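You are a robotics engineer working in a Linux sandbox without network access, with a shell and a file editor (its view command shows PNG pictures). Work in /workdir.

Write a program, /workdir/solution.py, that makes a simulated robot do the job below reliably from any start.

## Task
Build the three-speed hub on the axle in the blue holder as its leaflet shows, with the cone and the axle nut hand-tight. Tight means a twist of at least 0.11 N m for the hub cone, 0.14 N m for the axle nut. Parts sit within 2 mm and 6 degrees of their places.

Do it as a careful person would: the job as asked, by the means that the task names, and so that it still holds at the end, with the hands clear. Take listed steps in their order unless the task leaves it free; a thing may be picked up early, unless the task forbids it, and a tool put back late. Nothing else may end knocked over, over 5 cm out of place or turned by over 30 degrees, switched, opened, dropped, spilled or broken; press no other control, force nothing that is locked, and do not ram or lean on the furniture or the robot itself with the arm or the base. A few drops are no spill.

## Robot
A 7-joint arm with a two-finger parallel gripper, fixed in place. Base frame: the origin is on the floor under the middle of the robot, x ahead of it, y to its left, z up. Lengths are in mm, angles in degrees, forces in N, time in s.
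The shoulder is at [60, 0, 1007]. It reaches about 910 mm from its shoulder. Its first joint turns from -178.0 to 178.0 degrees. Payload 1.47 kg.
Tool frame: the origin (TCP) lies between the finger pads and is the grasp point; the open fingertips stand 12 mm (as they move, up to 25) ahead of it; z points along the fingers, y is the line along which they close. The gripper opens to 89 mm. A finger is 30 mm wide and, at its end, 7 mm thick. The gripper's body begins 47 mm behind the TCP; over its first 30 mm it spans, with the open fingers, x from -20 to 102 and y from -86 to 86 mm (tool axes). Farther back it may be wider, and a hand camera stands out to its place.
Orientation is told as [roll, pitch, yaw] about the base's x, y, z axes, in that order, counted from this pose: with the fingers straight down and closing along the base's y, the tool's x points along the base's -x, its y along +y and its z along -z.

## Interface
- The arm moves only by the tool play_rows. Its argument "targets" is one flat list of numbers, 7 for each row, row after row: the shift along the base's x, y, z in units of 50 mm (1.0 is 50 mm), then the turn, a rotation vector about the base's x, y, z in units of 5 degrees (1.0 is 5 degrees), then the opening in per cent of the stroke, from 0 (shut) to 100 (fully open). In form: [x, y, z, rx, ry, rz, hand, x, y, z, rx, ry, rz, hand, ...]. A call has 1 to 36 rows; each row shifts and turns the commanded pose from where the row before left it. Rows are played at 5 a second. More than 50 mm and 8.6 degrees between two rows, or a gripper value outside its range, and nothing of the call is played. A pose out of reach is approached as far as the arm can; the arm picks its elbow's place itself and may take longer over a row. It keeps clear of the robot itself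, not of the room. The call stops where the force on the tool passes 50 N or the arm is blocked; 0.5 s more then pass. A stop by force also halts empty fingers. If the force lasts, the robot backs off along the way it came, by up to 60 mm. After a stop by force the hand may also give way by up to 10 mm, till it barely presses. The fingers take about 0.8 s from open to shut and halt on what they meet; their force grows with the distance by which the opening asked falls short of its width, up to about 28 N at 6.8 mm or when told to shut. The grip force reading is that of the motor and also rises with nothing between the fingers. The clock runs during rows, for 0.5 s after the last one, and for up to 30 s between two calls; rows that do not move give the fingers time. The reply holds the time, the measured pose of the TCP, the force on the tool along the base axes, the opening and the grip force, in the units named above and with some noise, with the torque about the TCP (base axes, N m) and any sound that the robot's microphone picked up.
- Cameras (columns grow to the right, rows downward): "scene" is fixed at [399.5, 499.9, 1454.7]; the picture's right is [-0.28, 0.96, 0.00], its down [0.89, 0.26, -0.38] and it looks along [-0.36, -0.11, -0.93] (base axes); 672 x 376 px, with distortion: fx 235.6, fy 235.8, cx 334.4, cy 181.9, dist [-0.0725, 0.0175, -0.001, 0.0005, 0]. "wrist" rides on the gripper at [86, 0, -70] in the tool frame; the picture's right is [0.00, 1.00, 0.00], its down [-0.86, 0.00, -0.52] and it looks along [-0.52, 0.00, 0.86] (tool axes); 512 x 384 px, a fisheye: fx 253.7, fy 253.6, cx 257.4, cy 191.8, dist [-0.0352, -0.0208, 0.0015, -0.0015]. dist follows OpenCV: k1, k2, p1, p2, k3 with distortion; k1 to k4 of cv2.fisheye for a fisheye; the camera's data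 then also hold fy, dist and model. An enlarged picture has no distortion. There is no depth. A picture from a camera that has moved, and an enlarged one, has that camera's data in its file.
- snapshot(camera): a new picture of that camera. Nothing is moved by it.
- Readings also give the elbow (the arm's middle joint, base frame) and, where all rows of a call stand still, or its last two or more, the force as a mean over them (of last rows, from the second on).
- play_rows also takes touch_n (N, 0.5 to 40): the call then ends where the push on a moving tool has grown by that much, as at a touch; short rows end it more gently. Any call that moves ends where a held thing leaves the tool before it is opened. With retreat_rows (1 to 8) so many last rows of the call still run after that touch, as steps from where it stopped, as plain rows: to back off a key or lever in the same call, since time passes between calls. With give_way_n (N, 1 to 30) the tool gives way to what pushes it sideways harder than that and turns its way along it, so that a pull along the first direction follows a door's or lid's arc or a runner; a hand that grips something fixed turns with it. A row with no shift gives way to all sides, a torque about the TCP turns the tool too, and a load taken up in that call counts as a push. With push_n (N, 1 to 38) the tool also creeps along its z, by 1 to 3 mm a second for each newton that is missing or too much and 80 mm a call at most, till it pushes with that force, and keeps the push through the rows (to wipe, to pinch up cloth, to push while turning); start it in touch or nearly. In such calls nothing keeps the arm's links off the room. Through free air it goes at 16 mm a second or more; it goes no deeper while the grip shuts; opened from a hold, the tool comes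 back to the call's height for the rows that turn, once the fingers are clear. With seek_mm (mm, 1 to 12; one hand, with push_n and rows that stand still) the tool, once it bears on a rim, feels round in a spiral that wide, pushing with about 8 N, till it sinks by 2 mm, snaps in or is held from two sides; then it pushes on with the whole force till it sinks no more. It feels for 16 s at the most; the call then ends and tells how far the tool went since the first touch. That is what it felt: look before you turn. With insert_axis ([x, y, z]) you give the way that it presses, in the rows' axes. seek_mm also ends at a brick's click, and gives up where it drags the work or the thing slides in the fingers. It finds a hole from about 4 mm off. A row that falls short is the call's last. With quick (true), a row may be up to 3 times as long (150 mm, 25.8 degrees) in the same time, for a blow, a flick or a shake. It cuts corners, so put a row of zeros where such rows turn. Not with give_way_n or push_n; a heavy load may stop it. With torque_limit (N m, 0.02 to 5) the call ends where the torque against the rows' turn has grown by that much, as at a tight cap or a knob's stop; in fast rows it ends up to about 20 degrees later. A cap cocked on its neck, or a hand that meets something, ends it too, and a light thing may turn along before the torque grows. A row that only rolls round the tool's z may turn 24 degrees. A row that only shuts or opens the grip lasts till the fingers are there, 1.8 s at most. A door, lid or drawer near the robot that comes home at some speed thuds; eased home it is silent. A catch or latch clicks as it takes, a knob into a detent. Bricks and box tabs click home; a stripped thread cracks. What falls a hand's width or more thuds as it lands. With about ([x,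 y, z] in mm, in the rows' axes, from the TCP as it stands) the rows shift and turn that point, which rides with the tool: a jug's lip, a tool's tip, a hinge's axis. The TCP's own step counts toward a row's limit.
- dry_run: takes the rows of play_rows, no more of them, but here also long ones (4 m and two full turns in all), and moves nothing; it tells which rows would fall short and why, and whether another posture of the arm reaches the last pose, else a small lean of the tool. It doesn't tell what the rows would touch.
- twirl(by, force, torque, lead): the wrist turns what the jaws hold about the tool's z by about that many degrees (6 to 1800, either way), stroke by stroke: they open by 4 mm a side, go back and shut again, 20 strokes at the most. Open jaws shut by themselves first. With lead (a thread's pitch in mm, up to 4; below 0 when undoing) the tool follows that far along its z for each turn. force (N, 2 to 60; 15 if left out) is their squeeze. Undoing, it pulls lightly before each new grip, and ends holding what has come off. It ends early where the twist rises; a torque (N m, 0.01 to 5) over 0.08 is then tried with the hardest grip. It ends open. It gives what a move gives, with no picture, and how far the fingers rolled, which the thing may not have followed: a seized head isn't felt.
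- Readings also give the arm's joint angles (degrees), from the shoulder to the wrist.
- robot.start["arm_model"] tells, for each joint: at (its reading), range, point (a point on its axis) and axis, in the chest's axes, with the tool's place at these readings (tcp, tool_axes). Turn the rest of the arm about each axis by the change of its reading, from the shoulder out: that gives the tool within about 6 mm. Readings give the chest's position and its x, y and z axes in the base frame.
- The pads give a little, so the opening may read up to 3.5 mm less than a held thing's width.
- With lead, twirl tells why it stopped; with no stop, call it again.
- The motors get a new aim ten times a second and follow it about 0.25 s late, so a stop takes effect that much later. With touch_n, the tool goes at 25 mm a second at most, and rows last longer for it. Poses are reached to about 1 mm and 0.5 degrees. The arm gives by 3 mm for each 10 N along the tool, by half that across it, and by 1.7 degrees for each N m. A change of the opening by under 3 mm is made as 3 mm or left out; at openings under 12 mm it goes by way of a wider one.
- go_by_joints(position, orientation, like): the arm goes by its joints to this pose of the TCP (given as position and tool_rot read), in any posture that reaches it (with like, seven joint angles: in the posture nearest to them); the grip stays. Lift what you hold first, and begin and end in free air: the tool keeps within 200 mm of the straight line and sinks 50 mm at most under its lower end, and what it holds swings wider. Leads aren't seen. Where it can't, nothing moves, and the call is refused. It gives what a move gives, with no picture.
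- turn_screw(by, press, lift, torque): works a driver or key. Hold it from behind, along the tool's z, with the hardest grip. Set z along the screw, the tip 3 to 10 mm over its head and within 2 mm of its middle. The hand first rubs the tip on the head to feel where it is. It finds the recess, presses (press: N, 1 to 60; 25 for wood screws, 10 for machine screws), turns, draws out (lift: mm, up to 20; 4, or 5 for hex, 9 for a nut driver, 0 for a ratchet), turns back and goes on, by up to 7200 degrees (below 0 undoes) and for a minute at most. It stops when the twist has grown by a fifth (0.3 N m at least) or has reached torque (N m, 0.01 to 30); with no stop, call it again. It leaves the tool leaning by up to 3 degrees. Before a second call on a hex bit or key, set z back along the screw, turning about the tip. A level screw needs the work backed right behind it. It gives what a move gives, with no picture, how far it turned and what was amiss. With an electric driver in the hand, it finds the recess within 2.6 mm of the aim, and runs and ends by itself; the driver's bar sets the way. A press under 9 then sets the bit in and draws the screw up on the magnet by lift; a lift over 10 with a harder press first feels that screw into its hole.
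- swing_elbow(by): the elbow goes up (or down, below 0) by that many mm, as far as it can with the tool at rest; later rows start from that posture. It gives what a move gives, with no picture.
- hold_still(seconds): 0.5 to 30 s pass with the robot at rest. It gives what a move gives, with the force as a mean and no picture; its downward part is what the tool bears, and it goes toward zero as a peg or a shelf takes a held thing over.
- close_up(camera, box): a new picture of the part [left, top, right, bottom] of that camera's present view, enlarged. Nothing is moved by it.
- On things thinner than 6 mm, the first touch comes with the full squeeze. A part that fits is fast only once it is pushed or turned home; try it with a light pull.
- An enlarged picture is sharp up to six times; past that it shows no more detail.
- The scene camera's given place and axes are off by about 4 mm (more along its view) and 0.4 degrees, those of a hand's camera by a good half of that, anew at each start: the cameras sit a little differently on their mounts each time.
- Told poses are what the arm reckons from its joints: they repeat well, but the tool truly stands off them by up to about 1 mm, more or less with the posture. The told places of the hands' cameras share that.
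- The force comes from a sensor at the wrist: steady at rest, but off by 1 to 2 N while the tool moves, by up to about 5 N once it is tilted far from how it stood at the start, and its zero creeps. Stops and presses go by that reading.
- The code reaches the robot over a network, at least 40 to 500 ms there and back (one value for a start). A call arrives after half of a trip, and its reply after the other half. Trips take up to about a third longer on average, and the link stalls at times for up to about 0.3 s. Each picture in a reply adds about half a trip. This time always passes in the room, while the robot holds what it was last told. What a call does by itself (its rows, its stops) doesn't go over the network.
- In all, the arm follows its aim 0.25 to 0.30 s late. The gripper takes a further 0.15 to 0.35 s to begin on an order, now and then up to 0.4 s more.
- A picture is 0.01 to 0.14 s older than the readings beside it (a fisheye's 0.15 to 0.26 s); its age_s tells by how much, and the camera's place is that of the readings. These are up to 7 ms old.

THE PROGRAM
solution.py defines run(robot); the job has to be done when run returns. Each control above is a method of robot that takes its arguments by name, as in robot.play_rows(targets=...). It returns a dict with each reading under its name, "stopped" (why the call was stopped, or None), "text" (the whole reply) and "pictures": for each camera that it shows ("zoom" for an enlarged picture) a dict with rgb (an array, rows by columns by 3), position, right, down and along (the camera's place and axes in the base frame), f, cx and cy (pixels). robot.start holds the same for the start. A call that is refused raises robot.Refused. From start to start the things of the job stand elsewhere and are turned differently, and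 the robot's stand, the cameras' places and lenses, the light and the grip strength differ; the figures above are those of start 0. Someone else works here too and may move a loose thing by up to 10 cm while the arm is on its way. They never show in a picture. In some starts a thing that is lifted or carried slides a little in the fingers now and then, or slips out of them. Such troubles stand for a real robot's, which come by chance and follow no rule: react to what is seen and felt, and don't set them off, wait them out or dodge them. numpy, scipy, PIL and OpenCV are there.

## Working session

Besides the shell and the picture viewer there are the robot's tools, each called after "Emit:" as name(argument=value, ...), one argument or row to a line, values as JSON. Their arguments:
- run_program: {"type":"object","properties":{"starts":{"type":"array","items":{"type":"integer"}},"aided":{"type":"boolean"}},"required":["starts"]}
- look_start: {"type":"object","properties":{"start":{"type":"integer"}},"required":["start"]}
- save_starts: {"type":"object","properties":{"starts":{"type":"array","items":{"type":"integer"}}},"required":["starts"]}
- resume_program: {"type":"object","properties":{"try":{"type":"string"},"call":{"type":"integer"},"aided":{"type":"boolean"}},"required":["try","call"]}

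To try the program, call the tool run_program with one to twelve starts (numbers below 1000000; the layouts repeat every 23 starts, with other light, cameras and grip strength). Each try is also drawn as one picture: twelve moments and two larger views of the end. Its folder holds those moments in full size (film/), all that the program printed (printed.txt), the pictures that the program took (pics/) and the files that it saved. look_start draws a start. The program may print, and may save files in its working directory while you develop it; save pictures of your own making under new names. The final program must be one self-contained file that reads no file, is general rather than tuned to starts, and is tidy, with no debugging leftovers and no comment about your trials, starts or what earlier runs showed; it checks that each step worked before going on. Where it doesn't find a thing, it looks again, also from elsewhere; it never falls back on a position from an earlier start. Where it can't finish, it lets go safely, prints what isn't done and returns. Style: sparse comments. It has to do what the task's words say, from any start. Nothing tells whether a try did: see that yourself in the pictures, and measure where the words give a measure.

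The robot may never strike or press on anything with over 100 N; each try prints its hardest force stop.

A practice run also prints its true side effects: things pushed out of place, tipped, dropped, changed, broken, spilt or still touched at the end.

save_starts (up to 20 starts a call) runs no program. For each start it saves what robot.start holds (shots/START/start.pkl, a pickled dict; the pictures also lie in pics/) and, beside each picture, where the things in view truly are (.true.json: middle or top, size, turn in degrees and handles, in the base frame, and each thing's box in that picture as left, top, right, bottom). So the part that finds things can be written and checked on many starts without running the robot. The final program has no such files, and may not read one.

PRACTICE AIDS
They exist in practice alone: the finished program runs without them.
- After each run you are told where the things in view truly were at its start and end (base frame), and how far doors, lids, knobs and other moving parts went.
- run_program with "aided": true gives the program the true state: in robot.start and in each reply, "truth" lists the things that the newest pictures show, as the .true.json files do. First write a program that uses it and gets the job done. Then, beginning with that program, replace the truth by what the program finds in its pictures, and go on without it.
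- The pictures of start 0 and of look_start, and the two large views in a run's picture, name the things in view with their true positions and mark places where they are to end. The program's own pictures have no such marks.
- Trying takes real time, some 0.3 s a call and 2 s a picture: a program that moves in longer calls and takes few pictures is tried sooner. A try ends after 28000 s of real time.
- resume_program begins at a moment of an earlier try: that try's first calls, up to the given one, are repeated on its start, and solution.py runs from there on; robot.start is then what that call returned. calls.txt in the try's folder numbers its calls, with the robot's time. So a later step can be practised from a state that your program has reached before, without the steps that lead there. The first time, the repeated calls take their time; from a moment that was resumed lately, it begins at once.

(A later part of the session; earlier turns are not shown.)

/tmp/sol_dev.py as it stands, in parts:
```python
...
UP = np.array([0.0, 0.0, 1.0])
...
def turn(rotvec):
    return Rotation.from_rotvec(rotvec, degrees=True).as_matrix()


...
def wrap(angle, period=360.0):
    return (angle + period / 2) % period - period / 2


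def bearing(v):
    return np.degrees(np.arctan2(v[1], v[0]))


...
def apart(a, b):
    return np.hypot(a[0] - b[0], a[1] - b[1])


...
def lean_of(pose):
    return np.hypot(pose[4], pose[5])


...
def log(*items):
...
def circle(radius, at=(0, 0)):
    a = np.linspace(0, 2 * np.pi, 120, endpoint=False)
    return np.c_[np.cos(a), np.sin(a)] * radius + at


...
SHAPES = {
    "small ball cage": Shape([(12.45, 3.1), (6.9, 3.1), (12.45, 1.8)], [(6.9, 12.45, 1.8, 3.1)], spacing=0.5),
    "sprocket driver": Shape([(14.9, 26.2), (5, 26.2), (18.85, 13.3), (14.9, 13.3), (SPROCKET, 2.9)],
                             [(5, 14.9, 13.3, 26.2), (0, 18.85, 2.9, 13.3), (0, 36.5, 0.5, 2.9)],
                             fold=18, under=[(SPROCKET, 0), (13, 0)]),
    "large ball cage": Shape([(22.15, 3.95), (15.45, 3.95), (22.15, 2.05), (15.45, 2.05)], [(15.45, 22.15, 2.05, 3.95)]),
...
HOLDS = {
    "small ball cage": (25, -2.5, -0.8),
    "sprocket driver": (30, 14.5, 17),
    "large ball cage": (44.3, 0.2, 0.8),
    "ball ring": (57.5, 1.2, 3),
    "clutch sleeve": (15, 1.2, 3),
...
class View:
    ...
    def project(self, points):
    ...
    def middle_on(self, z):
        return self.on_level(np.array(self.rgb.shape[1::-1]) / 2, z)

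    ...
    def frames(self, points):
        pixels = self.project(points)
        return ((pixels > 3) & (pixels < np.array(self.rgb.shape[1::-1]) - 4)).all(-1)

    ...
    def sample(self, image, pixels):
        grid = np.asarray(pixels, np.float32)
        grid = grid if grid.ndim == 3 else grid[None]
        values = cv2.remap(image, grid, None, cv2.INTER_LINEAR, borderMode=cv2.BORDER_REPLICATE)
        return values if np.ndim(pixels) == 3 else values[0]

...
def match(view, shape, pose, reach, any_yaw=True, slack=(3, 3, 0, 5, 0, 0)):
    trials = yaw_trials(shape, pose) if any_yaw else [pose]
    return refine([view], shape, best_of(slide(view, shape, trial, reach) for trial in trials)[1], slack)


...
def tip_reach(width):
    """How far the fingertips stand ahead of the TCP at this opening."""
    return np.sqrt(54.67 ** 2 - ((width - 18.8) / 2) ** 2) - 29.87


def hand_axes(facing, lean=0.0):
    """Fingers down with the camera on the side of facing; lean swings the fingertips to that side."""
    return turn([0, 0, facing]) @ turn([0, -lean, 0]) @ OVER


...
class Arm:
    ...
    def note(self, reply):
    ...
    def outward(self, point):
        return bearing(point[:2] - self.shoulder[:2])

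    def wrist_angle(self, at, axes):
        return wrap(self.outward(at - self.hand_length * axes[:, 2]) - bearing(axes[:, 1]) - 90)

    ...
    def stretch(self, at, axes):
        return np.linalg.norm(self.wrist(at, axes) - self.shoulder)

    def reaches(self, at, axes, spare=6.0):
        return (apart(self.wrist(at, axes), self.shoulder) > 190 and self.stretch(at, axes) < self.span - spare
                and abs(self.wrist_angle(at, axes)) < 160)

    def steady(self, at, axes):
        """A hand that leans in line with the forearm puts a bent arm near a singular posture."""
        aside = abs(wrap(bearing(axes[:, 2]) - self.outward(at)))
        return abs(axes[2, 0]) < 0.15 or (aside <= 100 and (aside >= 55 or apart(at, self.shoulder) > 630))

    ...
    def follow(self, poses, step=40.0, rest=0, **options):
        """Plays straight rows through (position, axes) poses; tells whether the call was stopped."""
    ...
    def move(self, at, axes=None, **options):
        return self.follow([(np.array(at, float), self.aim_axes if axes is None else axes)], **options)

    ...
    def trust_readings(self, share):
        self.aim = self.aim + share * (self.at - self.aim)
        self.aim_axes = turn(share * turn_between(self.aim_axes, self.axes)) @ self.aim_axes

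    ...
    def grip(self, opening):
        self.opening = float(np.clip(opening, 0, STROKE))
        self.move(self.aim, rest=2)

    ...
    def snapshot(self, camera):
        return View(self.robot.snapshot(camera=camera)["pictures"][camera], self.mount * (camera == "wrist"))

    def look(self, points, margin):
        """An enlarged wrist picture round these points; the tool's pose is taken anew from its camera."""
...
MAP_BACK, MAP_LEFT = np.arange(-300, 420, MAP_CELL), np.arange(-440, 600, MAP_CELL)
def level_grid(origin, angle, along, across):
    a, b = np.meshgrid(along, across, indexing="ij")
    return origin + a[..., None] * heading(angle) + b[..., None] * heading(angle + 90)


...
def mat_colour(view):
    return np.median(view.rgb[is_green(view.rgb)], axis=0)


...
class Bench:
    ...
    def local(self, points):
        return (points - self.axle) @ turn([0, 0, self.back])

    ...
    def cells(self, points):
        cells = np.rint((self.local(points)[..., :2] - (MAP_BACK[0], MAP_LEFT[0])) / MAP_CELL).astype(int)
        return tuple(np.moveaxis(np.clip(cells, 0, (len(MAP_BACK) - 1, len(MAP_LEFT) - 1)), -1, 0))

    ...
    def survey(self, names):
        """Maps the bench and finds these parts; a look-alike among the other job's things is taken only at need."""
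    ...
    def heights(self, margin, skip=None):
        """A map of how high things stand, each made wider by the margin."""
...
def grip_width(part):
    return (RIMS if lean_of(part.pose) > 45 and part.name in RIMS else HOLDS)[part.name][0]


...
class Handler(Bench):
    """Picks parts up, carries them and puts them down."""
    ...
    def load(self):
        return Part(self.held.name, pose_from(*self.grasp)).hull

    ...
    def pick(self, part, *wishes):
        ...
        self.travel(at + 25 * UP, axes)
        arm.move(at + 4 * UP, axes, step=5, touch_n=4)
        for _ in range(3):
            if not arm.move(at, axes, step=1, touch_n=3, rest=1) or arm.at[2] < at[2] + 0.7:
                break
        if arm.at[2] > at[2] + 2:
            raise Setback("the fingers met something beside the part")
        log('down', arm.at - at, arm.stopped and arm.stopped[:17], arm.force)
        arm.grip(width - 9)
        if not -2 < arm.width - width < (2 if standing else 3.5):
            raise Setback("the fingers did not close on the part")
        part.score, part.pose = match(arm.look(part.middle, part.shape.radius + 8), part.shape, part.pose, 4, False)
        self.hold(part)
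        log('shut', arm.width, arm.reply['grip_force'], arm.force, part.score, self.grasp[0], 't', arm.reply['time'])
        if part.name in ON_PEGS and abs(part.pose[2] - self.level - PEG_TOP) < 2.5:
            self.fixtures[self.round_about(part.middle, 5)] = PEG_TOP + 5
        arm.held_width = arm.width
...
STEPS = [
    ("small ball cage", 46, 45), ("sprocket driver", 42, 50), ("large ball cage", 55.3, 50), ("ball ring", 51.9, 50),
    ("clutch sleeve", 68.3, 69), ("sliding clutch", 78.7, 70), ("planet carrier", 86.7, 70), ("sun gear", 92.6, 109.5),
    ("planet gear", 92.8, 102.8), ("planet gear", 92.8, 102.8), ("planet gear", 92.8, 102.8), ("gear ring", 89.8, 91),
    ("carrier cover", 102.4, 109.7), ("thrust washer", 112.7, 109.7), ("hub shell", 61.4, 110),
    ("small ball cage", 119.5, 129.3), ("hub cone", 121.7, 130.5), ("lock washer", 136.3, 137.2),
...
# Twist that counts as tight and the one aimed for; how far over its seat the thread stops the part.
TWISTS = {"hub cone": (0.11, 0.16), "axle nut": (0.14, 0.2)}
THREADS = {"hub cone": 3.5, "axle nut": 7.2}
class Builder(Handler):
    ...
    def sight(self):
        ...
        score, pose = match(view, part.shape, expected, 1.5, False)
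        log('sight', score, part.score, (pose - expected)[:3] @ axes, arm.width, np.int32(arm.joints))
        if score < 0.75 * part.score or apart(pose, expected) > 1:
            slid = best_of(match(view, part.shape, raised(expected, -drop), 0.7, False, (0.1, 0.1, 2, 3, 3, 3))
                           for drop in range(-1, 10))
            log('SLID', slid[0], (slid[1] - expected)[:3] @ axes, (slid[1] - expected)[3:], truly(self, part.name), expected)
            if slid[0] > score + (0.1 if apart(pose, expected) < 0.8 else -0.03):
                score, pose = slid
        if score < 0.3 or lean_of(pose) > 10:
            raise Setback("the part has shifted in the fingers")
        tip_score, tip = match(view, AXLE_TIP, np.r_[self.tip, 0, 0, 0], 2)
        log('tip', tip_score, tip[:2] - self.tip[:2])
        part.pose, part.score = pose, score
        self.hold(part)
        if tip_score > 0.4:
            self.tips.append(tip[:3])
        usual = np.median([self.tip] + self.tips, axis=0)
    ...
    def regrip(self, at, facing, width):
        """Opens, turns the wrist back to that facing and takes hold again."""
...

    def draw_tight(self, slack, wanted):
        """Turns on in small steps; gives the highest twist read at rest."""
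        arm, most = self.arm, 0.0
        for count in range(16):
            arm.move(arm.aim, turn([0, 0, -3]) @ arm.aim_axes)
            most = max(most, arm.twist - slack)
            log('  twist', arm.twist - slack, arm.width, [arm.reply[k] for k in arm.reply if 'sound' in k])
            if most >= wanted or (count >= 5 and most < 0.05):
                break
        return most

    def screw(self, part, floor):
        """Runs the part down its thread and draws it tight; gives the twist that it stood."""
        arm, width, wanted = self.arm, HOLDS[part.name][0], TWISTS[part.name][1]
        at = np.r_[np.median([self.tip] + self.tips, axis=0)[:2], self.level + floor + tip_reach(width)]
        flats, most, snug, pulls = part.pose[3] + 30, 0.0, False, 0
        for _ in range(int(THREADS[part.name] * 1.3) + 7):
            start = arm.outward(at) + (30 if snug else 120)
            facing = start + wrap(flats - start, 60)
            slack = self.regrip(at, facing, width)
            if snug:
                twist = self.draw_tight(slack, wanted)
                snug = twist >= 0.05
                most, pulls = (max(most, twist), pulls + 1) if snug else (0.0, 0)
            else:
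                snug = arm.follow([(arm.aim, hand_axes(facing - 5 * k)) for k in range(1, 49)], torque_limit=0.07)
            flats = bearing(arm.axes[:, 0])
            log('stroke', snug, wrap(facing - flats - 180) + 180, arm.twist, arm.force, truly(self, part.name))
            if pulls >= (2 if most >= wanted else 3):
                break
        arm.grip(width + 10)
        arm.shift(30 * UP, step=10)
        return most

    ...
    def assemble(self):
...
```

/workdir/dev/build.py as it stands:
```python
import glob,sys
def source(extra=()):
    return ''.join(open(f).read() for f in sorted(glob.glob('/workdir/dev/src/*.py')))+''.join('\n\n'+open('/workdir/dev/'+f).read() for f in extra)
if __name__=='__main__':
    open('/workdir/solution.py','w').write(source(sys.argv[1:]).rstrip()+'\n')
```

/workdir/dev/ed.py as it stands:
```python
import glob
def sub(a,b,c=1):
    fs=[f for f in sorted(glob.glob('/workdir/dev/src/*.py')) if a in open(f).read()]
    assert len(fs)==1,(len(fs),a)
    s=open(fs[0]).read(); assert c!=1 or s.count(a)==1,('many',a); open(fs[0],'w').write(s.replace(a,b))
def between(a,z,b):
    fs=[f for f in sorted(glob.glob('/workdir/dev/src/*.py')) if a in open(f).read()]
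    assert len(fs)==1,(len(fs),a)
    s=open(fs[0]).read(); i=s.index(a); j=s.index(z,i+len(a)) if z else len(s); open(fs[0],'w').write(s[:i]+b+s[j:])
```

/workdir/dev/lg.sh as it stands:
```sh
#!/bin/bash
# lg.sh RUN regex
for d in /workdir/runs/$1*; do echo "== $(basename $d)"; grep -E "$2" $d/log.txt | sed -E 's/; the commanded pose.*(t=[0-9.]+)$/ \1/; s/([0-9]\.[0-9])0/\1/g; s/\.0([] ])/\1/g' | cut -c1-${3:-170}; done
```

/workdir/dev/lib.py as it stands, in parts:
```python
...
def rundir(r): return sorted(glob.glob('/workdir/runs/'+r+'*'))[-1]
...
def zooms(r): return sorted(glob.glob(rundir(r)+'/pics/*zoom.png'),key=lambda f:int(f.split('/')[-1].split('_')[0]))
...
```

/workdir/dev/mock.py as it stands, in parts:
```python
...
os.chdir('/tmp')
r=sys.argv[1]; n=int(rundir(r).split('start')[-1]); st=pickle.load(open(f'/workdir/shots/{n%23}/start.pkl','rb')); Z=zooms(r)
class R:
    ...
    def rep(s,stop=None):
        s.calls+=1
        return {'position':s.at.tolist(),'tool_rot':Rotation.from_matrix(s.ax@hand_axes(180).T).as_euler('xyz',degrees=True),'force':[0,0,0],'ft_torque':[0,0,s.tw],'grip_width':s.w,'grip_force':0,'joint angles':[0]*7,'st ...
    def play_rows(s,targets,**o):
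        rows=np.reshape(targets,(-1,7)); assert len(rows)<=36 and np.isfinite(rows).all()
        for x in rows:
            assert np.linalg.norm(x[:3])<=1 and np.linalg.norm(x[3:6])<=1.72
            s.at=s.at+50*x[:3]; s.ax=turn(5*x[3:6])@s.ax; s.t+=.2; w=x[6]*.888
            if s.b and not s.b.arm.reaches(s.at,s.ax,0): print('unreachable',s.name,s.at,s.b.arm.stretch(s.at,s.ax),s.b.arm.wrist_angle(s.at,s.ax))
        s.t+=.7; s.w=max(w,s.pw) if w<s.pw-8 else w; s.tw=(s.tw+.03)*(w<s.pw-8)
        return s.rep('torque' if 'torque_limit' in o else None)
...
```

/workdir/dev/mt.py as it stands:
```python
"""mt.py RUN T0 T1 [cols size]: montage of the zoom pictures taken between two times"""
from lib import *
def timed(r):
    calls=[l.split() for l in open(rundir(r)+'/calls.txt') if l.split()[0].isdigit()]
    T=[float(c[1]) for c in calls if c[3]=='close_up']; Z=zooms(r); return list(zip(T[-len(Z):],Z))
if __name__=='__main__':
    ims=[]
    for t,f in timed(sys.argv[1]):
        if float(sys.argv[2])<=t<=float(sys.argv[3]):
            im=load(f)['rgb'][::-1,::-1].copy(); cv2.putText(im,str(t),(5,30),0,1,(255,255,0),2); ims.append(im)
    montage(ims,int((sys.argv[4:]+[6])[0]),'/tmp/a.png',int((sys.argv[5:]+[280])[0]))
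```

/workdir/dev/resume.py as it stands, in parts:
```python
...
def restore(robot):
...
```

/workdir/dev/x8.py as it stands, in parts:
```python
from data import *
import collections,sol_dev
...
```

```bash
cd /workdir/dev; ./lg.sh 029 'SETBACK|SLID|touch|fed F|set down|fly failed|examine|undo' 190 | head -60;  grep -E "twist|stroke" ../runs/029_start6/log.txt | awk '{ if ($1=="twist") printf "%s ", $2; else print "| "$2,$3,$10,$11}'
```

```text
== 029_start6
touch 68.8 -0.3 [3.1 1.1 0.8]
set down [594.21 433.64 767.91] 12.03 12.03 [0.09 -0.24 -0.01] [36 49 5 80 -16 40 41]
SLID 0.39 [-1.31 -0.01 1.43] [0.06 -0.46 0.33] [[[465 121 744] -59 0] [[484 171 908] -82 0] [[332 104 744] -125 0]] [482.76 171.32 902.7 72.26 -0.02 0.14]
touch 15.7 0.2 [-1.6 -0.3 3.9]
touch 31.62 -0.7 [2 1.7 0.8]
undo axle nut -0.08 []
undo axle nut -0.06 []
undo axle nut -0.09 []
undo axle nut -0.09 []
undo axle nut -0.07 []
undo axle nut -0.1 []
undo axle nut -0.07 []
undo axle nut -0.05 []
undo axle nut -0.05 []
undo axle nut -0.04 []
undo axle nut -0.01 []
undo axle nut -0.02 []
undo axle nut -0.01 []
undo axle nut 0.03 []
undo hub cone -0.17 []
undo hub cone -0.16 []
undo hub cone -0.11 []
undo hub cone -0.15 []
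undo hub cone -0.18 []
undo hub cone -0.16 []
undo hub cone -0.17 []
undo hub cone -0.18 []
undo hub cone -0.15 []
undo hub cone -0.14 []
undo hub cone -0.01 []
undo hub cone -0.02 []
undo hub cone -0.02 []
undo hub cone -0.03 []
| False 240.10  
| False 239.80  
| False 240.10  
| False 240.00  
| True 100.70  
0.09 0.11 0.13 0.15 0.15 0.15 0.17 | True 20.80  
0.17 | True 2.20  
| False 240.02  
| False 240.00  
| False 240.00  
| False 240.20  
| False 239.90  
| True 215.00  
0.01 0.02 0.01 -0.02 0.00 0.02 | False 17.70  
| False 239.90  
| False 239.90  
| True 199.20  
0.04 0.04 0.06 0.05 0.06 0.08 0.06 0.07 0.13 0.08 0.14 0.13 0.10 0.12 0.14 0.20 | True 47.80  
0.17 0.16 0.14 0.16 0.15 0.21 | True 17.90  
```

```bash
cd /workdir/dev; grep -n -i "truth\|snapshot" t_a.py t_b.py | head; sed -E 's/([0-9]\.[0-9])0/\1/g' ../runs/022_start20/log.txt | cut -c1-150 | tail -42; grep STEP ../runs/029_start6/log.txt | tail -3; tail -120 ../runs/029_start6/calls.txt | head -60 | awk '{printf "%s:%s%s ", $1,$2,($4=="play_rows"?"":$4)}'
```

```text
t_b.py:2:    robot.start['pictures']=robot.snapshot(camera='wrist')['pictures']
t_b.py:24:    r=robot.snapshot(camera='wrist')
t_b.py:25:    log(str(r['truth'])[:1800])
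push [0.3 -0.3 179.5] [-2.53 -1.34 3.04]
push [-0.1 -0.2 177.1] [-1.54 -0.81 2.81]
push [0.1 -0.1 176.2] [-2.93 -1.46 1.6]
[-0.2 -0.3 174.9] [-0.6 -0.7 0.8] stopped in row 3: the force on the tool changed by as much as was asked; the commanded pose now lies on the row's li
cone 0.33 [-0.21 -0.24 124.41] [0.6 0.2 155.8] [-2.4 6.9 6.7 120.9 -0.9 51.9 -134.6] [0.09 0.08 -0.01]
grip 22.8 [-1.4 -2.8 1.1] [0.03 0.08 0.01]
stroke [0.1 0.0 155.0] [12.3 7.3 -8.4 120.4 1.5 52.6 129.0] [-2.5 -1.9 0.4] [0.04 0.15 0.0] None
cone 0.29 [-0.21 -0.28 124.35] [0.6 0.2 156.4] [-3.3 7.1 7.7 120.6 -1.1 52.4 -134.4] [0.1 0.06 -0.01]
grip 22.8 [-2.0 -3.1 0.8] [-0.04 0.12 0.0]
stroke [0.0 -0.2 155.7] [11.3 7.3 -7.4 120.2 1.4 52.9 128.8] [-2.1 -2.4 0.8] [0.02 0.07 0.01] None
cone 0.33 [-0.31 -0.2 123.39] [0.5 0.9 157.4] [-3.8 7.0 8.3 120.4 -1.0 52.6 -134.3] [0.07 0.02 -0.01]
grip 22.8 [-1.9 -2.3 1.5] [0.02 0.11 0.0]
stroke [0.0 -0.4 156.4] [10.7 7.3 -6.8 120.1 1.3 53.2 128.9] [-2.2 -1.5 0.6] [-0.02 0.08 0.01] None
cone 0.26 [-0.18 -0.23 122.43] [0.4 0.4 158.3] [-4.0 6.9 8.4 120.5 -1.1 52.6 -134.1] [0.07 0.08 -0.02]
grip 22.8 [-1.6 -2.1 1.5] [0.0 0.14 -0.03]
stroke [-0.1 -0.3 157.6] [10.2 7.1 -6.3 120.2 1.0 53.1 126.9] [-1.0 -0.6 1.0] [-0.02 0.06 -0.08] stopped in row 36: the torque grew by the amount aske
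more 53.7 [0.1 -0.7 0.9] [0.06 0.09 0.07] None
more 50.9 [0.2 -0.6 1.0] [0.05 0.07 0.1] None
more 47.7 [0.5 -0.6 0.5] [0.06 0.1 0.09] None
more 44.9 [0.6 -0.5 1.1] [0.05 0.08 0.13] None
more 41.9 [0.6 -0.6 1.1] [0.03 0.08 0.16] None
more 38.8 [0.4 -1.1 0.9] [0.07 0.09 0.16] None
more 35.7 [0.7 -0.3 0.9] [0.03 0.1 0.04] None
more 32.9 [0.8 -0.4 1.0] [0.05 0.07 0.12] None
more 29.7 [0.6 0.0 0.8] [0.04 0.08 0.08] None
more 26.7 [0.9 0.0 1.0] [0.06 0.06 0.1] None
more 23.8 [0.1 -0.1 0.7] [0.03 0.05 0.14] None
more 20.8 [0.2 -0.6 1.0] [0.05 0.08 0.16] None
time: 796.4
position: [540.8, 35.1, 898.4]
tool_rot: [0.4, 0.1, 20.8]
force: [0.2, -0.6, 1.0]
ft_torque: [0.05, 0.08, 0.16]
grip_width: 22.8
grip_force: 27.4
joint angles: [12.2, 7.0, -8.3, 120.3, 1.6, 52.9, 162.1]
elbow: [146.8, 11.1, 1291.1]
joints allow a turn about the tool's z of: [10.0, -340.0]
chest position: [-0.1, 0.1, 1007.1]
chest axes: [[1.0, 0.0, 0.0], [0.0, 1.0, 0.0], [0.0, 0.0, 1.0]]
[{'name': 'sprocket driver', 'centre': [540.0, 35.0, 795.0], 'size': [74.0, 74.0, 26.0], 'yaw': 85.0, 'tilt': 0, 'foot_top_z': [782.0, 808.0]}, {'name
STEP 16 hub cone t=772.5
STEP 17 lock washer t=960.2
STEP 18 axle nut t=994.8
506:1199.4 507:1200.5 508:1201.6 509:1203.5 510:1208.0 511:1209.3 512:1211.4 513:1218.3 514:1225.2 515:1227.9 516:1235.7 517:1237.0 518:1239.1 519:1246.0 520:1255.7 521:1258.3 522:1266.1 523:1267.4 524:1269.3 525:1276.6 526:1282.6 527:1284.5 528:1289.0 529:1290.3 530:1292.4 531:1293.5 532:1294.6 533:1295.8 534:1296.9 535:1298.0 536:1299.1 537:1300.2 538:1301.3 539:1302.5 540:1303.7 541:1304.8 542:1305.9 543:1307.0 544:1308.1 545:1309.2 546:1310.3 547:1312.3 548:1315.3 549:1316.6 550:1318.5 551:1319.6 552:1320.7 553:1321.8 554:1323.0 555:1324.1 556:1325.2 557:1326.9 558:1328.4 559:1331.2 560:1331.6close_up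 561:1333.7 562:1335.2 563:1337.0 564:1345.1 565:1347.2 
```

```bash
cd /workdir/dev; cat > t_tw.py <<'E'
def run(robot):
    b = restore(robot); arm = b.arm
    arm.aim, arm.aim_axes, arm.opening = arm.at.copy(), arm.axes.copy(), 0
    def tr():
        t = robot.snapshot(camera='wrist')['truth'] + robot.snapshot(camera='scene')['truth']
        return sorted({(x['name'][-4:], x['yaw']) for x in t if x['name'] in ('hub cone', 'axle nut', 'lock washer')})
    log([x['name'] for x in robot.snapshot(camera='wrist')['truth']], tr())
    width = 17
    at = np.r_[np.median([b.tip] + b.tips, axis=0)[:2], b.level + 139.8 + tip_reach(width)]
    start = arm.outward(at) + 60
    slack = b.regrip(at, start + wrap(bearing(arm.axes[:, 0]) - start, 60), width)
    def seen():
        s, p = match(arm.look(b.axle + 142 * UP, 18), SHAPES['axle nut'], np.r_[b.axle + 138.5 * UP, 0, 0, 0], 2)
        return s, wrap(p[3] + 30 - bearing(arm.axes[:, 0]), 60)
    for step in [-5] * 16 + [3] * 16:
        arm.move(arm.aim, turn([0, 0, step]) @ arm.aim_axes)
        a = arm.twist
        arm.move(arm.aim, rest=4)
        log(step, bearing(arm.axes[:, 0]), a, arm.twist, arm.width, seen())
    log(tr())
E
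python3 resume.py 029 994.8 t_tw.py
```

```text
029_start6 ['443', '994.8', 's', 'play_rows'] 994.8
```

Emit:
resume_program(
  try="029_start6",
  call=526,
  aided=true,
)

```text
start 6: the program ran to its end; ended at 1413 s after 106 calls; force stops 0; side effects: hub washer is still touched; hub nut is still touched; picture: runs/030_start6/film.png
truly, at the start (base frame, mm): small ball cage middle [362.0, 403.0, 761.0], turned -94.0 degrees; sprocket driver middle [494.0, 493.0, 753.0], turned 12.0 degrees; large ball cage middle [386.0, 193.0, 743.0], turned -82.0 degrees; ball ring middle [539.0, 315.0, 747.0], turned 139.0 degrees; clutch sleeve middle [483.0, 54.0, 745.0], turned 73.0 degrees; sliding clutch middle [636.0, 466.0, 744.0], turned -93.0 degrees; planet carrier middle [385.0, 478.0, 751.0], turned 64.0 degrees; sun gear middle [619.0, 271.0, 744.0], turned -4.0 degrees; planet gear middle [465.0, 121.0, 744.0], turned -59.0 degrees; planet gear middle [459.0, 219.0, 744.0], turned -132.0 degrees; planet gear middle [332.0, 104.0, 744.0], turned -125.0 degrees; gear ring middle [468.0, -28.0, 746.0], turned 75.0 degrees; carrier cover middle [408.0, 103.0, 745.0], turned -130.0 degrees; thrust washer middle [355.0, 311.0, 760.0], turned -94.0 degrees; hub shell middle [576.0, -72.0, 774.0], turned -136.0 degrees; small ball cage middle [358.0, 357.0, 761.0], turned -94.0 degrees
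truly, at the end (base frame, mm): sprocket driver middle [540.0, 185.0, 795.0], turned -16.0 degrees; hub shell middle [539.0, 185.0, 835.0], turned -107.0 degrees; small ball cage middle [540.0, 185.0, 862.0], turned -122.0 degrees; lock washer middle [540.0, 186.0, 878.0], turned -142.0 degrees; hub cone middle [540.0, 185.0, 869.0], turned -115.0 degrees; axle nut middle [540.0, 185.0, 883.0], turned -114.0 degrees; hub leaflet middle [769.0, 227.0, 873.0], turned -90.0 degrees; long peg board middle [357.0, 334.0, 751.0], turned -94.0 degrees
```

```bash
cd /workdir/dev; ./lg.sh 030 . 250
```

```text
== 030_start6
[small ball cage sprocket driver large ball cage ball ring clutch sleeve sliding clutch planet carrier sun gear planet gear planet gear planet gear gear ring carrier cover thrust washer hub shell small ball cage] [[ nut -81] [cone -110] [sher -137]]
regrip [0.15 0.13 -0.49] 16.8 27.7 -0.02 -0.01 [2.5 -0.8 1.1]
-5 64.1 0.01 0 16.8 [0.42 1.3]
-5 58.9 0.01 -0.01 16.8 [0.42 1.66]
-5 54 0.04 0.01 16.8 [0.45 1.4]
-5 48.9 0.08 0 17.3 [0.45 0.24]
-5 43.8 0.06 0 17.3 [0.48 0.41]
-5 39 0.04 0.01 17.3 [0.43 0.81]
-5 33.8 0.06 0.02 17.3 [0.41 0.24]
-5 28.9 0.09 -0.01 17.3 [0.43 0.27]
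-5 23.9 0.1 0.02 17.3 [0.44 -0.07]
-5 19 0.13 -0.01 17.3 [0.44 0.18]
-5 13.9 0.15 0.02 17.3 [0.45 0.4]
-5 9 0.12 0.03 17.3 [0.42 0.61]
-5 4 0.17 0.03 17.3 [0.38 1.05]
-5 -1.1 0.15 0.05 17.3 [0.39 0.48]
-5 -6 0.14 0.02 17.3 [0.4 0.67]
-5 -11 0.19 0.05 17.3 [0.42 0.98]
3 -8.3 -0.13 -0.05 17.3 [0.4 -0.7]
3 -5.2 -0.15 -0.03 17.3 [0.38 -1.18]
3 -2.4 -0.19 -0.06 17.3 [0.37 -0.46]
3 0.7 -0.2 -0.06 17.3 [0.37 -1.11]
3 3.7 -0.18 -0.03 17.3 [0.38 -0.42]
3 6.9 -0.13 -0.04 17.3 [0.38 -0.48]
3 9.7 -0.13 -0.04 17.3 [0.4 -0.05]
3 12.6 -0.12 -0.03 17.3 [0.42 -0.04]
3 15.7 -0.12 -0.01 17.3 [0.45 -0.21]
3 18.9 -0.12 -0.02 17.3 [0.43 -0.95]
3 21.8 -0.13 -0.03 17.3 [0.42 -0.41]
3 24.7 -0.13 -0.01 17.3 [0.43 -0.74]
3 27.8 -0.09 -0.03 17.3 [0.4 -0.78]
3 30.7 -0.06 -0.02 17.3 [0.42 -0.19]
3 33.8 -0.08 -0.02 17.3 [0.4 -0.49]
3 36.8 -0.06 -0.02 17.3 [0.41 0.05]
[[ nut -114] [cone -115] [sher -142]]
```

```bash
cd /workdir/dev; python3 - <<'E'
s=open('t_tw.py').read()
s=s[:s.index("    for step in")].replace("+ 60\n","+ 120\n")+'''    for k in range(44):
        arm.move(arm.aim, turn([0, 0, -5]) @ arm.aim_axes)
        log(5*k+5, arm.twist, arm.width, [l for l in arm.reply['text'].split('\\n') if 'sound' in l or 'crack' in l], (seen(), tr()) if k % 4 == 3 else '')
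'''
open('t_tw2.py','w').write(s)
E
python3 resume.py 029 994.8 t_tw2.py
```

```text
029_start6 ['443', '994.8', 's', 'play_rows'] 994.8
```

Emit:
resume_program(
  try="029_start6",
  call=526,
  aided=true,
)

```text
start 6: the program ran to its end; ended at 1365 s after 85 calls; force stops 0; side effects: hub nut is still touched; picture: runs/031_start6/film.png
truly, at the start (base frame, mm): small ball cage middle [362.0, 403.0, 761.0], turned -94.0 degrees; sprocket driver middle [494.0, 493.0, 753.0], turned 12.0 degrees; large ball cage middle [386.0, 193.0, 743.0], turned -82.0 degrees; ball ring middle [539.0, 315.0, 747.0], turned 139.0 degrees; clutch sleeve middle [483.0, 54.0, 745.0], turned 73.0 degrees; sliding clutch middle [636.0, 466.0, 744.0], turned -93.0 degrees; planet carrier middle [385.0, 478.0, 751.0], turned 64.0 degrees; sun gear middle [619.0, 271.0, 744.0], turned -4.0 degrees; planet gear middle [465.0, 121.0, 744.0], turned -59.0 degrees; planet gear middle [459.0, 219.0, 744.0], turned -132.0 degrees; planet gear middle [332.0, 104.0, 744.0], turned -125.0 degrees; gear ring middle [468.0, -28.0, 746.0], turned 75.0 degrees; carrier cover middle [408.0, 103.0, 745.0], turned -130.0 degrees; thrust washer middle [355.0, 311.0, 760.0], turned -94.0 degrees; hub shell middle [576.0, -72.0, 774.0], turned -136.0 degrees; small ball cage middle [358.0, 357.0, 761.0], turned -94.0 degrees
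truly, at the end (base frame, mm): sprocket driver middle [540.0, 185.0, 795.0], turned -16.0 degrees; hub shell middle [539.0, 185.0, 835.0], turned -107.0 degrees; small ball cage middle [540.0, 185.0, 862.0], turned -122.0 degrees; lock washer middle [540.0, 186.0, 878.0], turned -148.0 degrees; hub cone middle [540.0, 185.0, 869.0], turned -116.0 degrees; axle nut middle [540.0, 185.0, 883.0], turned 180.0 degrees; hub leaflet middle [769.0, 227.0, 873.0], turned -90.0 degrees; long peg board middle [357.0, 334.0, 751.0], turned -94.0 degrees
```

```bash
cd /workdir/dev; ./lg.sh 031 . 250
```

```text
== 031_start6
[sprocket driver hub shell small ball cage lock washer hub cone axle nut hub leaflet long peg board] [[ nut -81] [cone -110] [sher -137]]
regrip [-0.15 0.43 0.21] 16.8 27.7 -0.01 0 [-0.7 -1.4 0.3]
5 0.03 16.8 [] 
10 0.03 16.8 [] 
15 0.04 16.8 [] 
20 0.04 16.8 [] [[0.44 0.16] [[ nut -101] [cone -110] [sher -137]]]
25 0.06 17.3 [] 
30 0.08 17.3 [] 
35 0.08 17.3 [] 
40 0.09 17.3 [] [[0.31 2.48] [[ nut -120] [cone -110] [sher -138]]]
45 0.14 17.3 [] 
50 0.13 17.3 [] 
55 0.14 17.3 [] 
60 0.2 17.3 [] [[0.35 2.11] [[ nut -140] [cone -110] [sher -139]]]
65 0.16 17.3 [] 
70 0.2 17.3 [] 
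75 0.27 17.3 [] 
80 0.27 17.3 [] [[0.41 2.96] [[ nut -159] [cone -116] [sher -146]]]
85 0.2 17.3 [] 
90 0.3 17.3 [] 
95 0.28 17.3 [] 
100 0.29 17.6 [] [[0.37 4.03] [[ nut -176] [cone -116] [sher -147]]]
105 0.27 18.4 [] 
110 0.18 18.9 [] 
115 0.22 19.2 [] 
120 0.15 19.5 [] [[0.32 24] [[ nut -178] [cone -116] [sher -147]]]
125 0.08 19.5 [] 
130 0.04 19.5 [] 
135 0.05 19.2 [] 
140 0 19.2 [] [[0.34 -17.49] [[ nut -178] [cone -115] [sher -147]]]
145 -0.08 18.4 [] 
150 -0.11 17.9 [] 
155 -0.04 17.3 [] 
160 0.28 17.6 [] [[0.41 2.63] [[ nut -178] [cone -116] [sher -148]]]
165 0.29 17.9 [] 
170 0.2 18.4 [] 
175 0.16 19.2 [] 
180 0.17 19.2 [] [[0.47 21.87] [[ nut 180] [cone -116] [sher -148]]]
185 0.15 19.5 [] 
190 0.09 19.5 [] 
195 0.04 19.5 [] 
200 0.02 19.2 [] [[0.4 -18.93] [[ nut 179] [ nut 180] [cone -115] [sher -149] [sher -148]]]
205 -0.04 18.9 [] 
210 -0.08 18.4 [] 
215 -0.16 17.6 [] 
220 0.19 17.3 [] [[0.39 1.35] [[ nut 180] [cone -116] [sher -148]]]
```

```bash
cd /workdir/dev; grep -B4 -A5 SLID ../runs/029_start6/log.txt | cut -c1-120; grep -h "^shut" ../runs/02[4-9]*/log.txt | awk '{print $3}' | sort -n | uniq -c | awk '{printf "%s:%s ",$2,$1}'; grep -B3 -A2 "^touch" ../runs/029_start6/log.txt | cut -c1-100 | grep -v shut; python3 mt.py 029 520 590 6 280
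```

```text
near planet gear 0.58 [457.90 218.21 739.80 22.74 0.00 0.00] [16 12 12 131 -4 36 23]
down [0.70 0.09 0.15] None [-0.10 -0.30 0.40]
shut 13.60 19.00 [0.10 -0.20 0.50] 0.61 [-0.48 0.21 25.89] t 469.60
sight 0.37 0.61 [0.21 -0.01 0.00] 13.60 [7 0 14 123 0 56 -36]
SLID 0.39 [-1.31 -0.01 1.43] [0.06 -0.46 0.33] [[[465.00 121.00 744.00] -59.00 0] [[484.00 171.00 908.00] -82.00 0] [[33
tip 0.65 [0.19 0.45]
fed True [7.85 13.13 102.11] [-0.01 0.03] 0.36 [-0.10 0.00 0.40] t 490.10
inspect planet gear 0.35 0.99 [0.11 0.34 0.72 1.38 -0.72 0.12] [[[465.00 121.00 744.00] -59.00 0] [[547.00 198.00 838.00
STEP 9 planet gear t=495.2
near planet gear 0.56 [463.64 120.60 739.80 18.64 0.00 0.00] [6 7 10 138 -2 34 11]
19.00:3 19.10:1 19.30:3 19.50:1 19.60:1 19.90:1 20.10:1 20.20:2 20.30:1 20.40:3 20.50:3 20.60:3 20.80:1 20.90:2 21.00:3 21.10:3 21.20:1 21.30:5 21.40:4 21.50:3 21.60:1 21.70:2 21.90:6 22.00:2 22.10:5 22.20:2 22.30:6 22.40:5 22.50:7 22.60:2 22.70:6 22.80:4 22.90:1 23.00:2 23.10:2 23.20:1 23.30:2 23.40:1 23.50:3 23.70:2 23.80:1 23.90:2 24.00:2 24.20:1 24.30:1 24.40:3 24.50:1 24.70:2 25.10:1 25.20:1 25.40:1 25.50:1 27.00:1 27.10:1 27.20:4 27.30:1 27.40:1 27.50:7 27.60:2 27.70:5 27.80:2 27.90:1 28.00:1 28.10:1 28.40:1 sight 0.52 0.46 [0.50 -0.00 -0.00] 30.10 [5 -7 15 128 2 58 -1]
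tip 0.72 [0.05 0.28]
touch 68.80 -0.30 [3.10 1.10 0.80]
fed True [1.03 0.73 65.62] [1.02 0.46] -1.80 [0.40 -0.10 -1.10] t 163.80
inspect sprocket driver 0.62 1.00 [0.98 -0.03 -0.12 4.06 -0.01 -0.01] [[[540.00 185.00 795.00] -16.0
--
sight 0.55 0.61 [-0.20 0.17 0.00] 20.00 [-9 -2 31 125 1 57 -33]
tip 0.58 [0.19 0.05]
touch 15.70 0.20 [-1.60 -0.30 3.90]
fed True [-0.14 -0.08 105.90] [-0.33 -0.13] 0.60 [0.70 -0.30 -0.10] t 646.70
inspect carrier cover 0.61 0.96 [0.23 -0.04 0.31 57.74 -0.04 0.22] [[[540.00 185.00 848.00] -93.00 0
--
sight 0.64 0.61 [0.18 -0.07 0.00] 21.60 [-3 0 24 125 0 55 0]
tip 0.63 [0.21 0.29]
touch 31.62 -0.70 [2.00 1.70 0.80]
fed True [1.17 0.72 114.44] [0.92 0.45] 1.12 [1.20 -0.40 0.50] t 684.80
inspect thrust washer 0.70 1.00 [-0.21 0.13 0.12 0.00 0.00 0.30] [[[539.00 185.00 854.00] -151.00 0]
```

View /tmp/a.png

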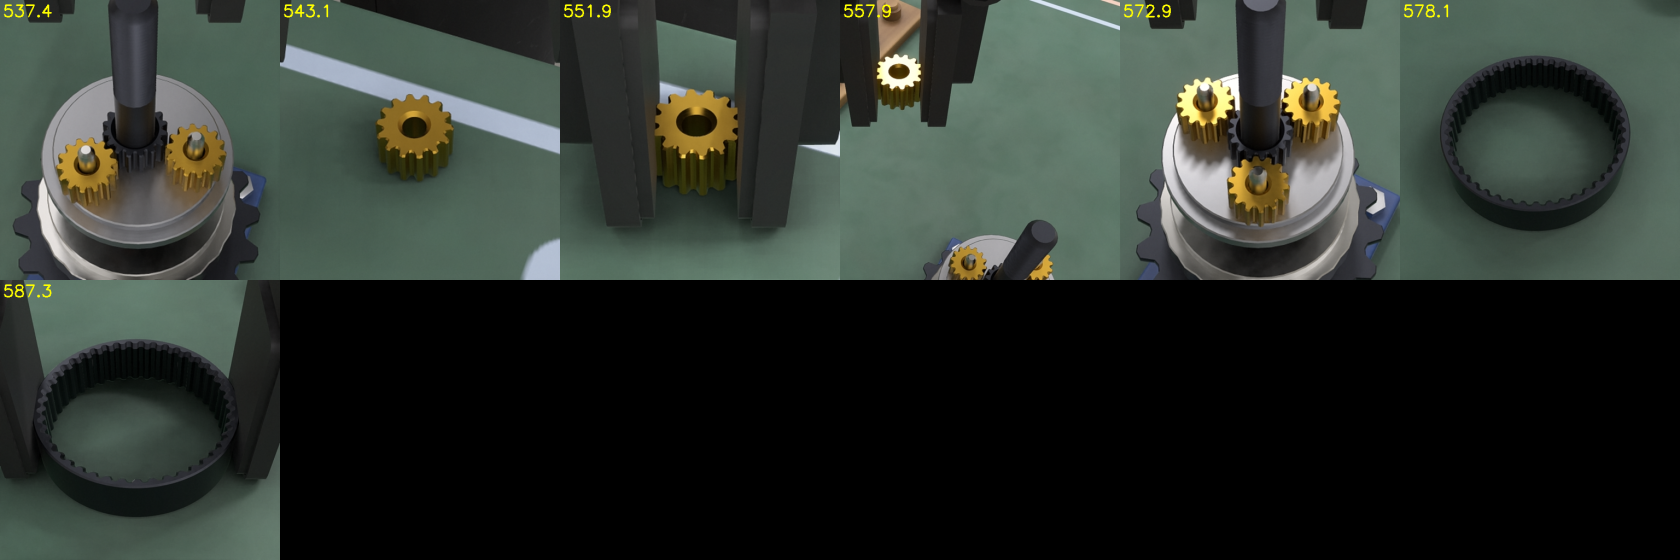

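```bash
cd /workdir/dev; python3 - <<'E'
from ed import *
sub("        if score < 0.3 or lean_of(pose) > 10:","        if score < (0.22 if apart(pose, expected) < 0.8 else 0.3) or lean_of(pose) > 10:")
sub("arm.grip(width - 9)","arm.grip(width - 12)")
between("    def draw_tight(","    def screw(",'''    def draw_tight(self, slack, wanted):
        """Turns on in small steps; gives the highest twist, as the mean over two steps."""
        arm, twists, most = self.arm, [0.0], 0.0
        for count in range(16):
            arm.move(arm.aim, turn([0, 0, -5]) @ arm.aim_axes)
            twists.append(arm.twist - slack)
            most = max(most, np.mean(twists[-2:]))
            log('  twist', arm.twist - slack, arm.width)
            if most >= wanted or (count >= 4 and most < 0.05):
                break
        return most

''')
sub('"axle nut": (0.14, 0.2)}','"axle nut": (0.14, 0.21)}')
sub("        arm, width, wanted = self.arm, HOLDS[part.name][0], TWISTS[part.name][1]\n","        arm, width, (tight, wanted) = self.arm, HOLDS[part.name][0], TWISTS[part.name]\n")
sub("snug = arm.follow([(arm.aim, hand_axes(facing - 5 * k)) for k in range(1, 49)], torque_limit=0.07)","snug = arm.follow([(arm.aim, hand_axes(facing - 7.5 * k)) for k in range(1, 33)], torque_limit=0.68 * tight)")
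E
cat data.py; sed -i 's/w<s.pw-8/w<s.pw-8/' mock.py
```

```text
from lib import *
import re
def run_dir(n):
    return sorted(glob.glob(f'/workdir/runs/01[012]_start{n}'))[-1]
def survey(n):
    d=run_dir(n); l=[x for x in open(d+'/log.txt') if x.startswith('mount')][0]
    m,p=[np.array(g.split(),float) for g in re.findall(r'\[([^\]]*)\]',l)[:2]]
    return [View(load(f),m) for f in sorted(glob.glob(d+'/pics/*zoom.png'))[-8:]],p
def truth(n):
    T={}
    for f in glob.glob(f'/workdir/shots/{n}/pics/*.true.json'):
        for t in json.load(open(f))['things']:
            if 'centre' in t: T[(t['name'],tuple(t['centre']))]=t
    return list(T.values())
```

```bash
cd /workdir/dev; python3 - <<'E'
s=open('mock.py').read()
head=s[:s.index("rb=R();")].replace("from lib import *","from data import *").replace("""r=sys.argv[1]; n=int(rundir(r).split('start')[-1]); st=pickle.load(open(f'/workdir/shots/{n%23}/start.pkl','rb')); Z=zooms(r)""","Z=zooms('028')")
head=head.replace("""            if s.b and not s.b.arm.reaches(s.at,s.ax,0): print('unreachable',s.name,s.at,s.b.arm.stretch(s.at,s.ax),s.b.arm.wrist_angle(s.at,s.ax))
""","""            if s.b:
                A=s.b.arm
                if not A.reaches(s.at,s.ax,0): s.notes['far '+s.name]='%.0f/%.0f'%(A.stretch(s.at,s.ax)-A.span,A.wrist_angle(s.at,s.ax))
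                if s.b.held and not A.steady(s.at,s.ax) and abs(s.ax[2,0])>.45: s.notes['unsteady '+s.name]=s.notes.get('unsteady '+s.name,0)+1
""")
open('mock2.py','w').write(head+'''real=S.match; paints0=S.paints; S.checkpoint=lambda b:0
pk=Handler.pick; sd=Handler.set_down
def pick(self,part,*w): rb.pw=grip_width(part); rb.name=part.name; return pk(self,part,*w)
def set_down(self): rb.downs.append('%s:%.0f'%(self.held.name.split()[-1],np.degrees(np.arcsin(self.arm.axes[2,0])))); sd(self)
Handler.pick=pick; Handler.set_down=set_down
for n in map(int,sys.argv[1:]):
    st=pickle.load(open(f'/workdir/shots/{n}/start.pkl','rb')); V,p=survey(n); S.match=real; S.paints=paints0
    rb=R(); rb.pw=0; rb.notes={}; rb.downs=[]; b=Builder(rb); b.axle=p[:3]; b.back=p[3]; b.level=p[2]; b.mat=mat_colour(V[1]); it=iter(V); b.overlook=lambda *a:next(it)
    b.survey([x[0] for x in STEPS]); del b.overlook
    rb.at=b.tip+100*UP; rb.ax=hand_axes(b.arm.outward(b.axle)); b.arm.note(rb.rep()); b.arm.trust_readings(1); rb.b=b; rb.name=''
    S.match=lambda v,sh,p,*a:(0.7,np.array(p,float)); S.paints=lambda *a:{k:np.ones_like(v) for k,v in paints0(*a).items()}; S.print=lambda *a:0
    k=len(b.loose)
    try: b.assemble(); e='ok'
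    except Trouble as t: e=str(t)
    print(n,k,e,round(rb.t),*rb.downs,rb.notes,flush=True)
''')
E
(python3 mock2.py $(seq 0 11) > /tmp/o1 2>&1 &  python3 mock2.py $(seq 12 22) > /tmp/o2 2>&1; wait); cat /tmp/o1 /tmp/o2 | cut -c1-330
```

```text
Traceback (most recent call last):
  File "/workdir/dev/mock2.py", line 40, in <module>
    try: b.assemble(); e='ok'
         ~~~~~~~~~~^^
  File "/tmp/sol_dev.py", line 1640, in assemble
    log('STEP', len(self.stack), step[0], checkpoint(self))
    ~~~^^^^^^^^^^^^^^^^^^^^^^^^^^^^^^^^^^^^^^^^^^^^^^^^^^^^
  File "/tmp/sol_dev.py", line 74, in log
    print(*map(show, items), file=_LOG[0], flush=True)
    ~~~~~^^^^^^^^^^^^^^^^^^^^^^^^^^^^^^^^^^^^^^^^^^^^^
TypeError: <lambda>() got an unexpected keyword argument 'file'
Traceback (most recent call last):
  File "/workdir/dev/mock2.py", line 40, in <module>
    try: b.assemble(); e='ok'
         ~~~~~~~~~~^^
  File "/tmp/sol_dev.py", line 1640, in assemble
    log('STEP', len(self.stack), step[0], checkpoint(self))
    ~~~^^^^^^^^^^^^^^^^^^^^^^^^^^^^^^^^^^^^^^^^^^^^^^^^^^^^
  File "/tmp/sol_dev.py", line 74, in log
    print(*map(show, items), file=_LOG[0], flush=True)
    ~~~~~^^^^^^^^^^^^^^^^^^^^^^^^^^^^^^^^^^^^^^^^^^^^^
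TypeError: <lambda>() got an unexpected keyword argument 'file'
```

```bash
cd /workdir/dev; sed -i 's/S.print=lambda \*a:0/S.print=lambda *a,**k:0/' mock2.py; cat > m2.sh <<'E'
(python3 mock2.py $(seq 0 11) > /tmp/o1 2>&1 &  python3 mock2.py $(seq 12 22) > /tmp/o2 2>&1; wait); cat /tmp/o1 /tmp/o2 | tr -d "'" | cut -c1-330
E
bash m2.sh
```

```text
0 19 ok 732 driver:30 cage:24 ring:12 clutch:24 gear:12 {}
1 19 ok 703 carrier:24 gear:-6 cone:30 {}
2 19 ok 742 gear:6 gear:12 ring:6 shell:24 cone:18 {}
3 19 ok 693 driver:6 clutch:24 carrier:24 {}
4 19 ok 738 driver:24 gear:6 ring:-6 cover:30 {}
5 19 ok 661 carrier:48 {}
6 19 ok 660 clutch:12 {}
7 19 ok 742 cage:6 ring:36 carrier:42 gear:24 cover:6 {}
8 19 ok 689 sleeve:30 carrier:6 {}
9 19 ok 711 carrier:30 gear:6 nut:-18 {}
10 19 ok 685 sleeve:6 gear:6 {}
11 19 ok 702 cage:36 carrier:6 nut:42 {}
12 19 ok 696 carrier:30 gear:30 cone:24 {}
13 19 the hand cannot get at the sun gear 282 driver:6 ring:0 carrier:30 {}
14 19 ok 699 sleeve:24 carrier:30 cone:-6 {}
15 19 the hand cannot get at the axle nut 580 {}
16 19 ok 714 sleeve:54 gear:6 cone:-6 {}
17 19 ok 678 driver:18 carrier:42 {}
18 19 ok 729 gear:12 gear:36 cover:6 shell:12 {}
19 19 ok 669 driver:6 {}
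20 19 ok 670 cage:0 {}
21 19 ok 678 sleeve:24 carrier:12 {}
22 18 ok 689 gear:18 nut:6 {}
```

```bash
cd /workdir/dev; cat > x11.py <<'E'
from data import *
import os; os.chdir('/tmp')
def bench(n):
    class R: start=pickle.load(open(f'/workdir/shots/{n}/start.pkl','rb'))
    V,p=survey(n); b=Builder(R); b.axle=p[:3]; b.back=p[3]; b.level=p[2]; b.mat=mat_colour(V[1]); it=iter(V); b.overlook=lambda *a:next(it)
    b.survey([x[0] for x in STEPS]); del b.overlook; return b,V
def draw(b,V,names=()):
    g=level_grid(b.axle,b.back,MAP_BACK,MAP_LEFT); im=np.zeros((*g.shape[:2],3),'u1'); best=np.full(g.shape[:2],1e9)
    for v in V:
        d=np.linalg.norm(g-v.middle_on(b.level),axis=2); m=v.frames(g)&(d<best); im[m]=v.sample(v.rgb,v.project(g))[m]; best[m]=d[m]
    h=b.heights(0); e=cv2.morphologyEx(np.uint8(h>0),cv2.MORPH_GRADIENT,np.ones((2,2)))>0; im[e]=(255,0,0)
    for p in b.loose:
        if p.name in names: i,j=b.cells(p.middle); cv2.circle(im,(int(j),int(i)),14,(255,255,0),1); print(p.name,b.local(p.middle),apart(p.middle,b.arm.shoulder))
    return im[::-1,::-1][70:340]
if __name__=='__main__':
    ims=[]
    for n,nm in ((13,'sun gear'),(15,'axle nut'),(22,'')):
        b,V=bench(n); ims.append(draw(b,V,[nm])); L=[x[0] for x in STEPS]; [L.remove(p.name) for p in b.loose]; print(L)
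    cv2.imwrite('/tmp/a.png',np.hstack(ims)[...,::-1])
E
python3 x11.py
```

```text
sun gear [-50.21   4.84   4.5 ] 563.5194412132358
[]
axle nut [-62.73  13.42   3.88] 511.43177436875567
[]
['sliding clutch']
```

View /tmp/a.png

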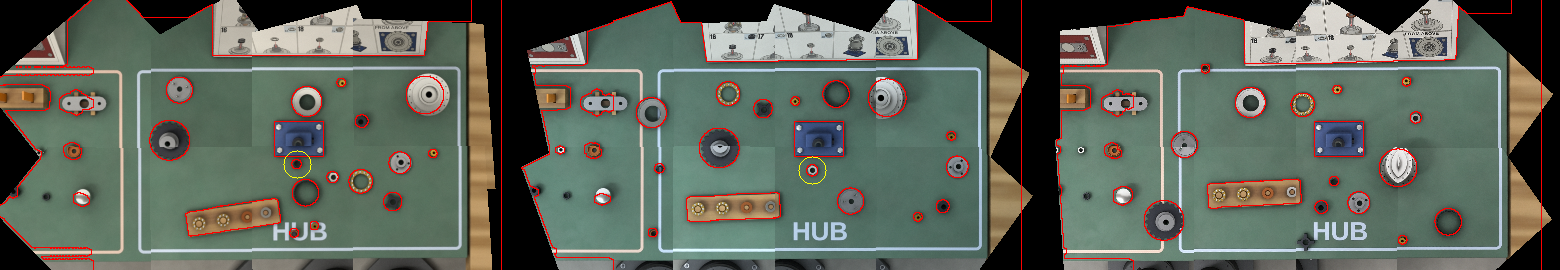

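```bash
cd /workdir/dev; cat kin.py | head -30; python3 - <<'E'
import pickle,numpy as np
np.set_printoptions(precision=2,suppress=True)
m=pickle.load(open('/workdir/shots/0/start.pkl','rb'))['arm_model']
for k,v in m.items(): print(k,v)
E
```

```text
from lib import *
M=pickle.load(open('/workdir/shots/6/start.pkl','rb'))['arm_model']
def fk(q):
    R=np.eye(3); t=np.zeros(3); P=[];A=[]
    for i in range(7):
        p=np.array(M['point'][i]); a=np.array(M['axis'][i]); P.append(R@p+t); A.append(R@a)
        r=turn(a*(q[i]-M['at'][i])); t=t+R@(p-r@p); R=R@r
    tcp=R@np.array(M['tcp'])+t
    J=np.array([np.r_[np.cross(a,tcp-p)/1000,a] for p,a in zip(P,A)]).T
    return tcp,J,np.array(P),np.array(A)
if __name__=='__main__':
    np.set_printoptions(precision=3)
    print(M['range'])
    for q in ([24,-3.5,-3.3,148,-4,-2.6,3],[87,1,0,146,-3,-6,3],[83,-4,5,154,2,-7,-2],[83,8,3,138,-3,-4,2],[85,20,1,120,-3,1,2],[81,1,6,139,0,11,-1],[82,0,5,129,0,51,0],[0,0,0,148,0,0,0]):
        tcp,J,P,A=fk(q); u,s,v=np.linalg.svd(J); print(q,s[-3:],v[-1])
    print(P.round(),A.round(2))
at [78.7, -3.71, 1.61, 91.71, 0.1, 91.98, -99.66]
range [[-175.0, 175.0], [-116.0, 118.0], [-175.0, 175.0], [-3.0, 181.0], [-175.0, 175.0], [-95.0, 178.0], [-175.0, 175.0]]
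point [[60.0, 0.0, 0.0], [60.0, 0.0, 0.0], [56.3, -18.6, 292.4], [65.1, 33.0, 295.8], [122.2, 367.8, 385.2], [122.2, 367.8, 385.2], [135.0, 442.7, 288.2]]
axis [[0.0, 0.0, 1.0], [-0.9806, 0.196, 0.0], [-0.0127, -0.0635, 0.9979], [-0.9857, 0.1685, -0.0018], [0.1683, 0.9851, 0.0349], [-0.9857, 0.1684, 0.0], [0.0001, 0.0003, -1.0]]
slides [False, False, False, False, False, False, False]
tcp [135.0, 442.8, 138.4]
tool_axes [[-1.0, 0.0007, -0.0001], [0.0007, 1.0, 0.0003], [0.0001, 0.0003, -1.0]]
```

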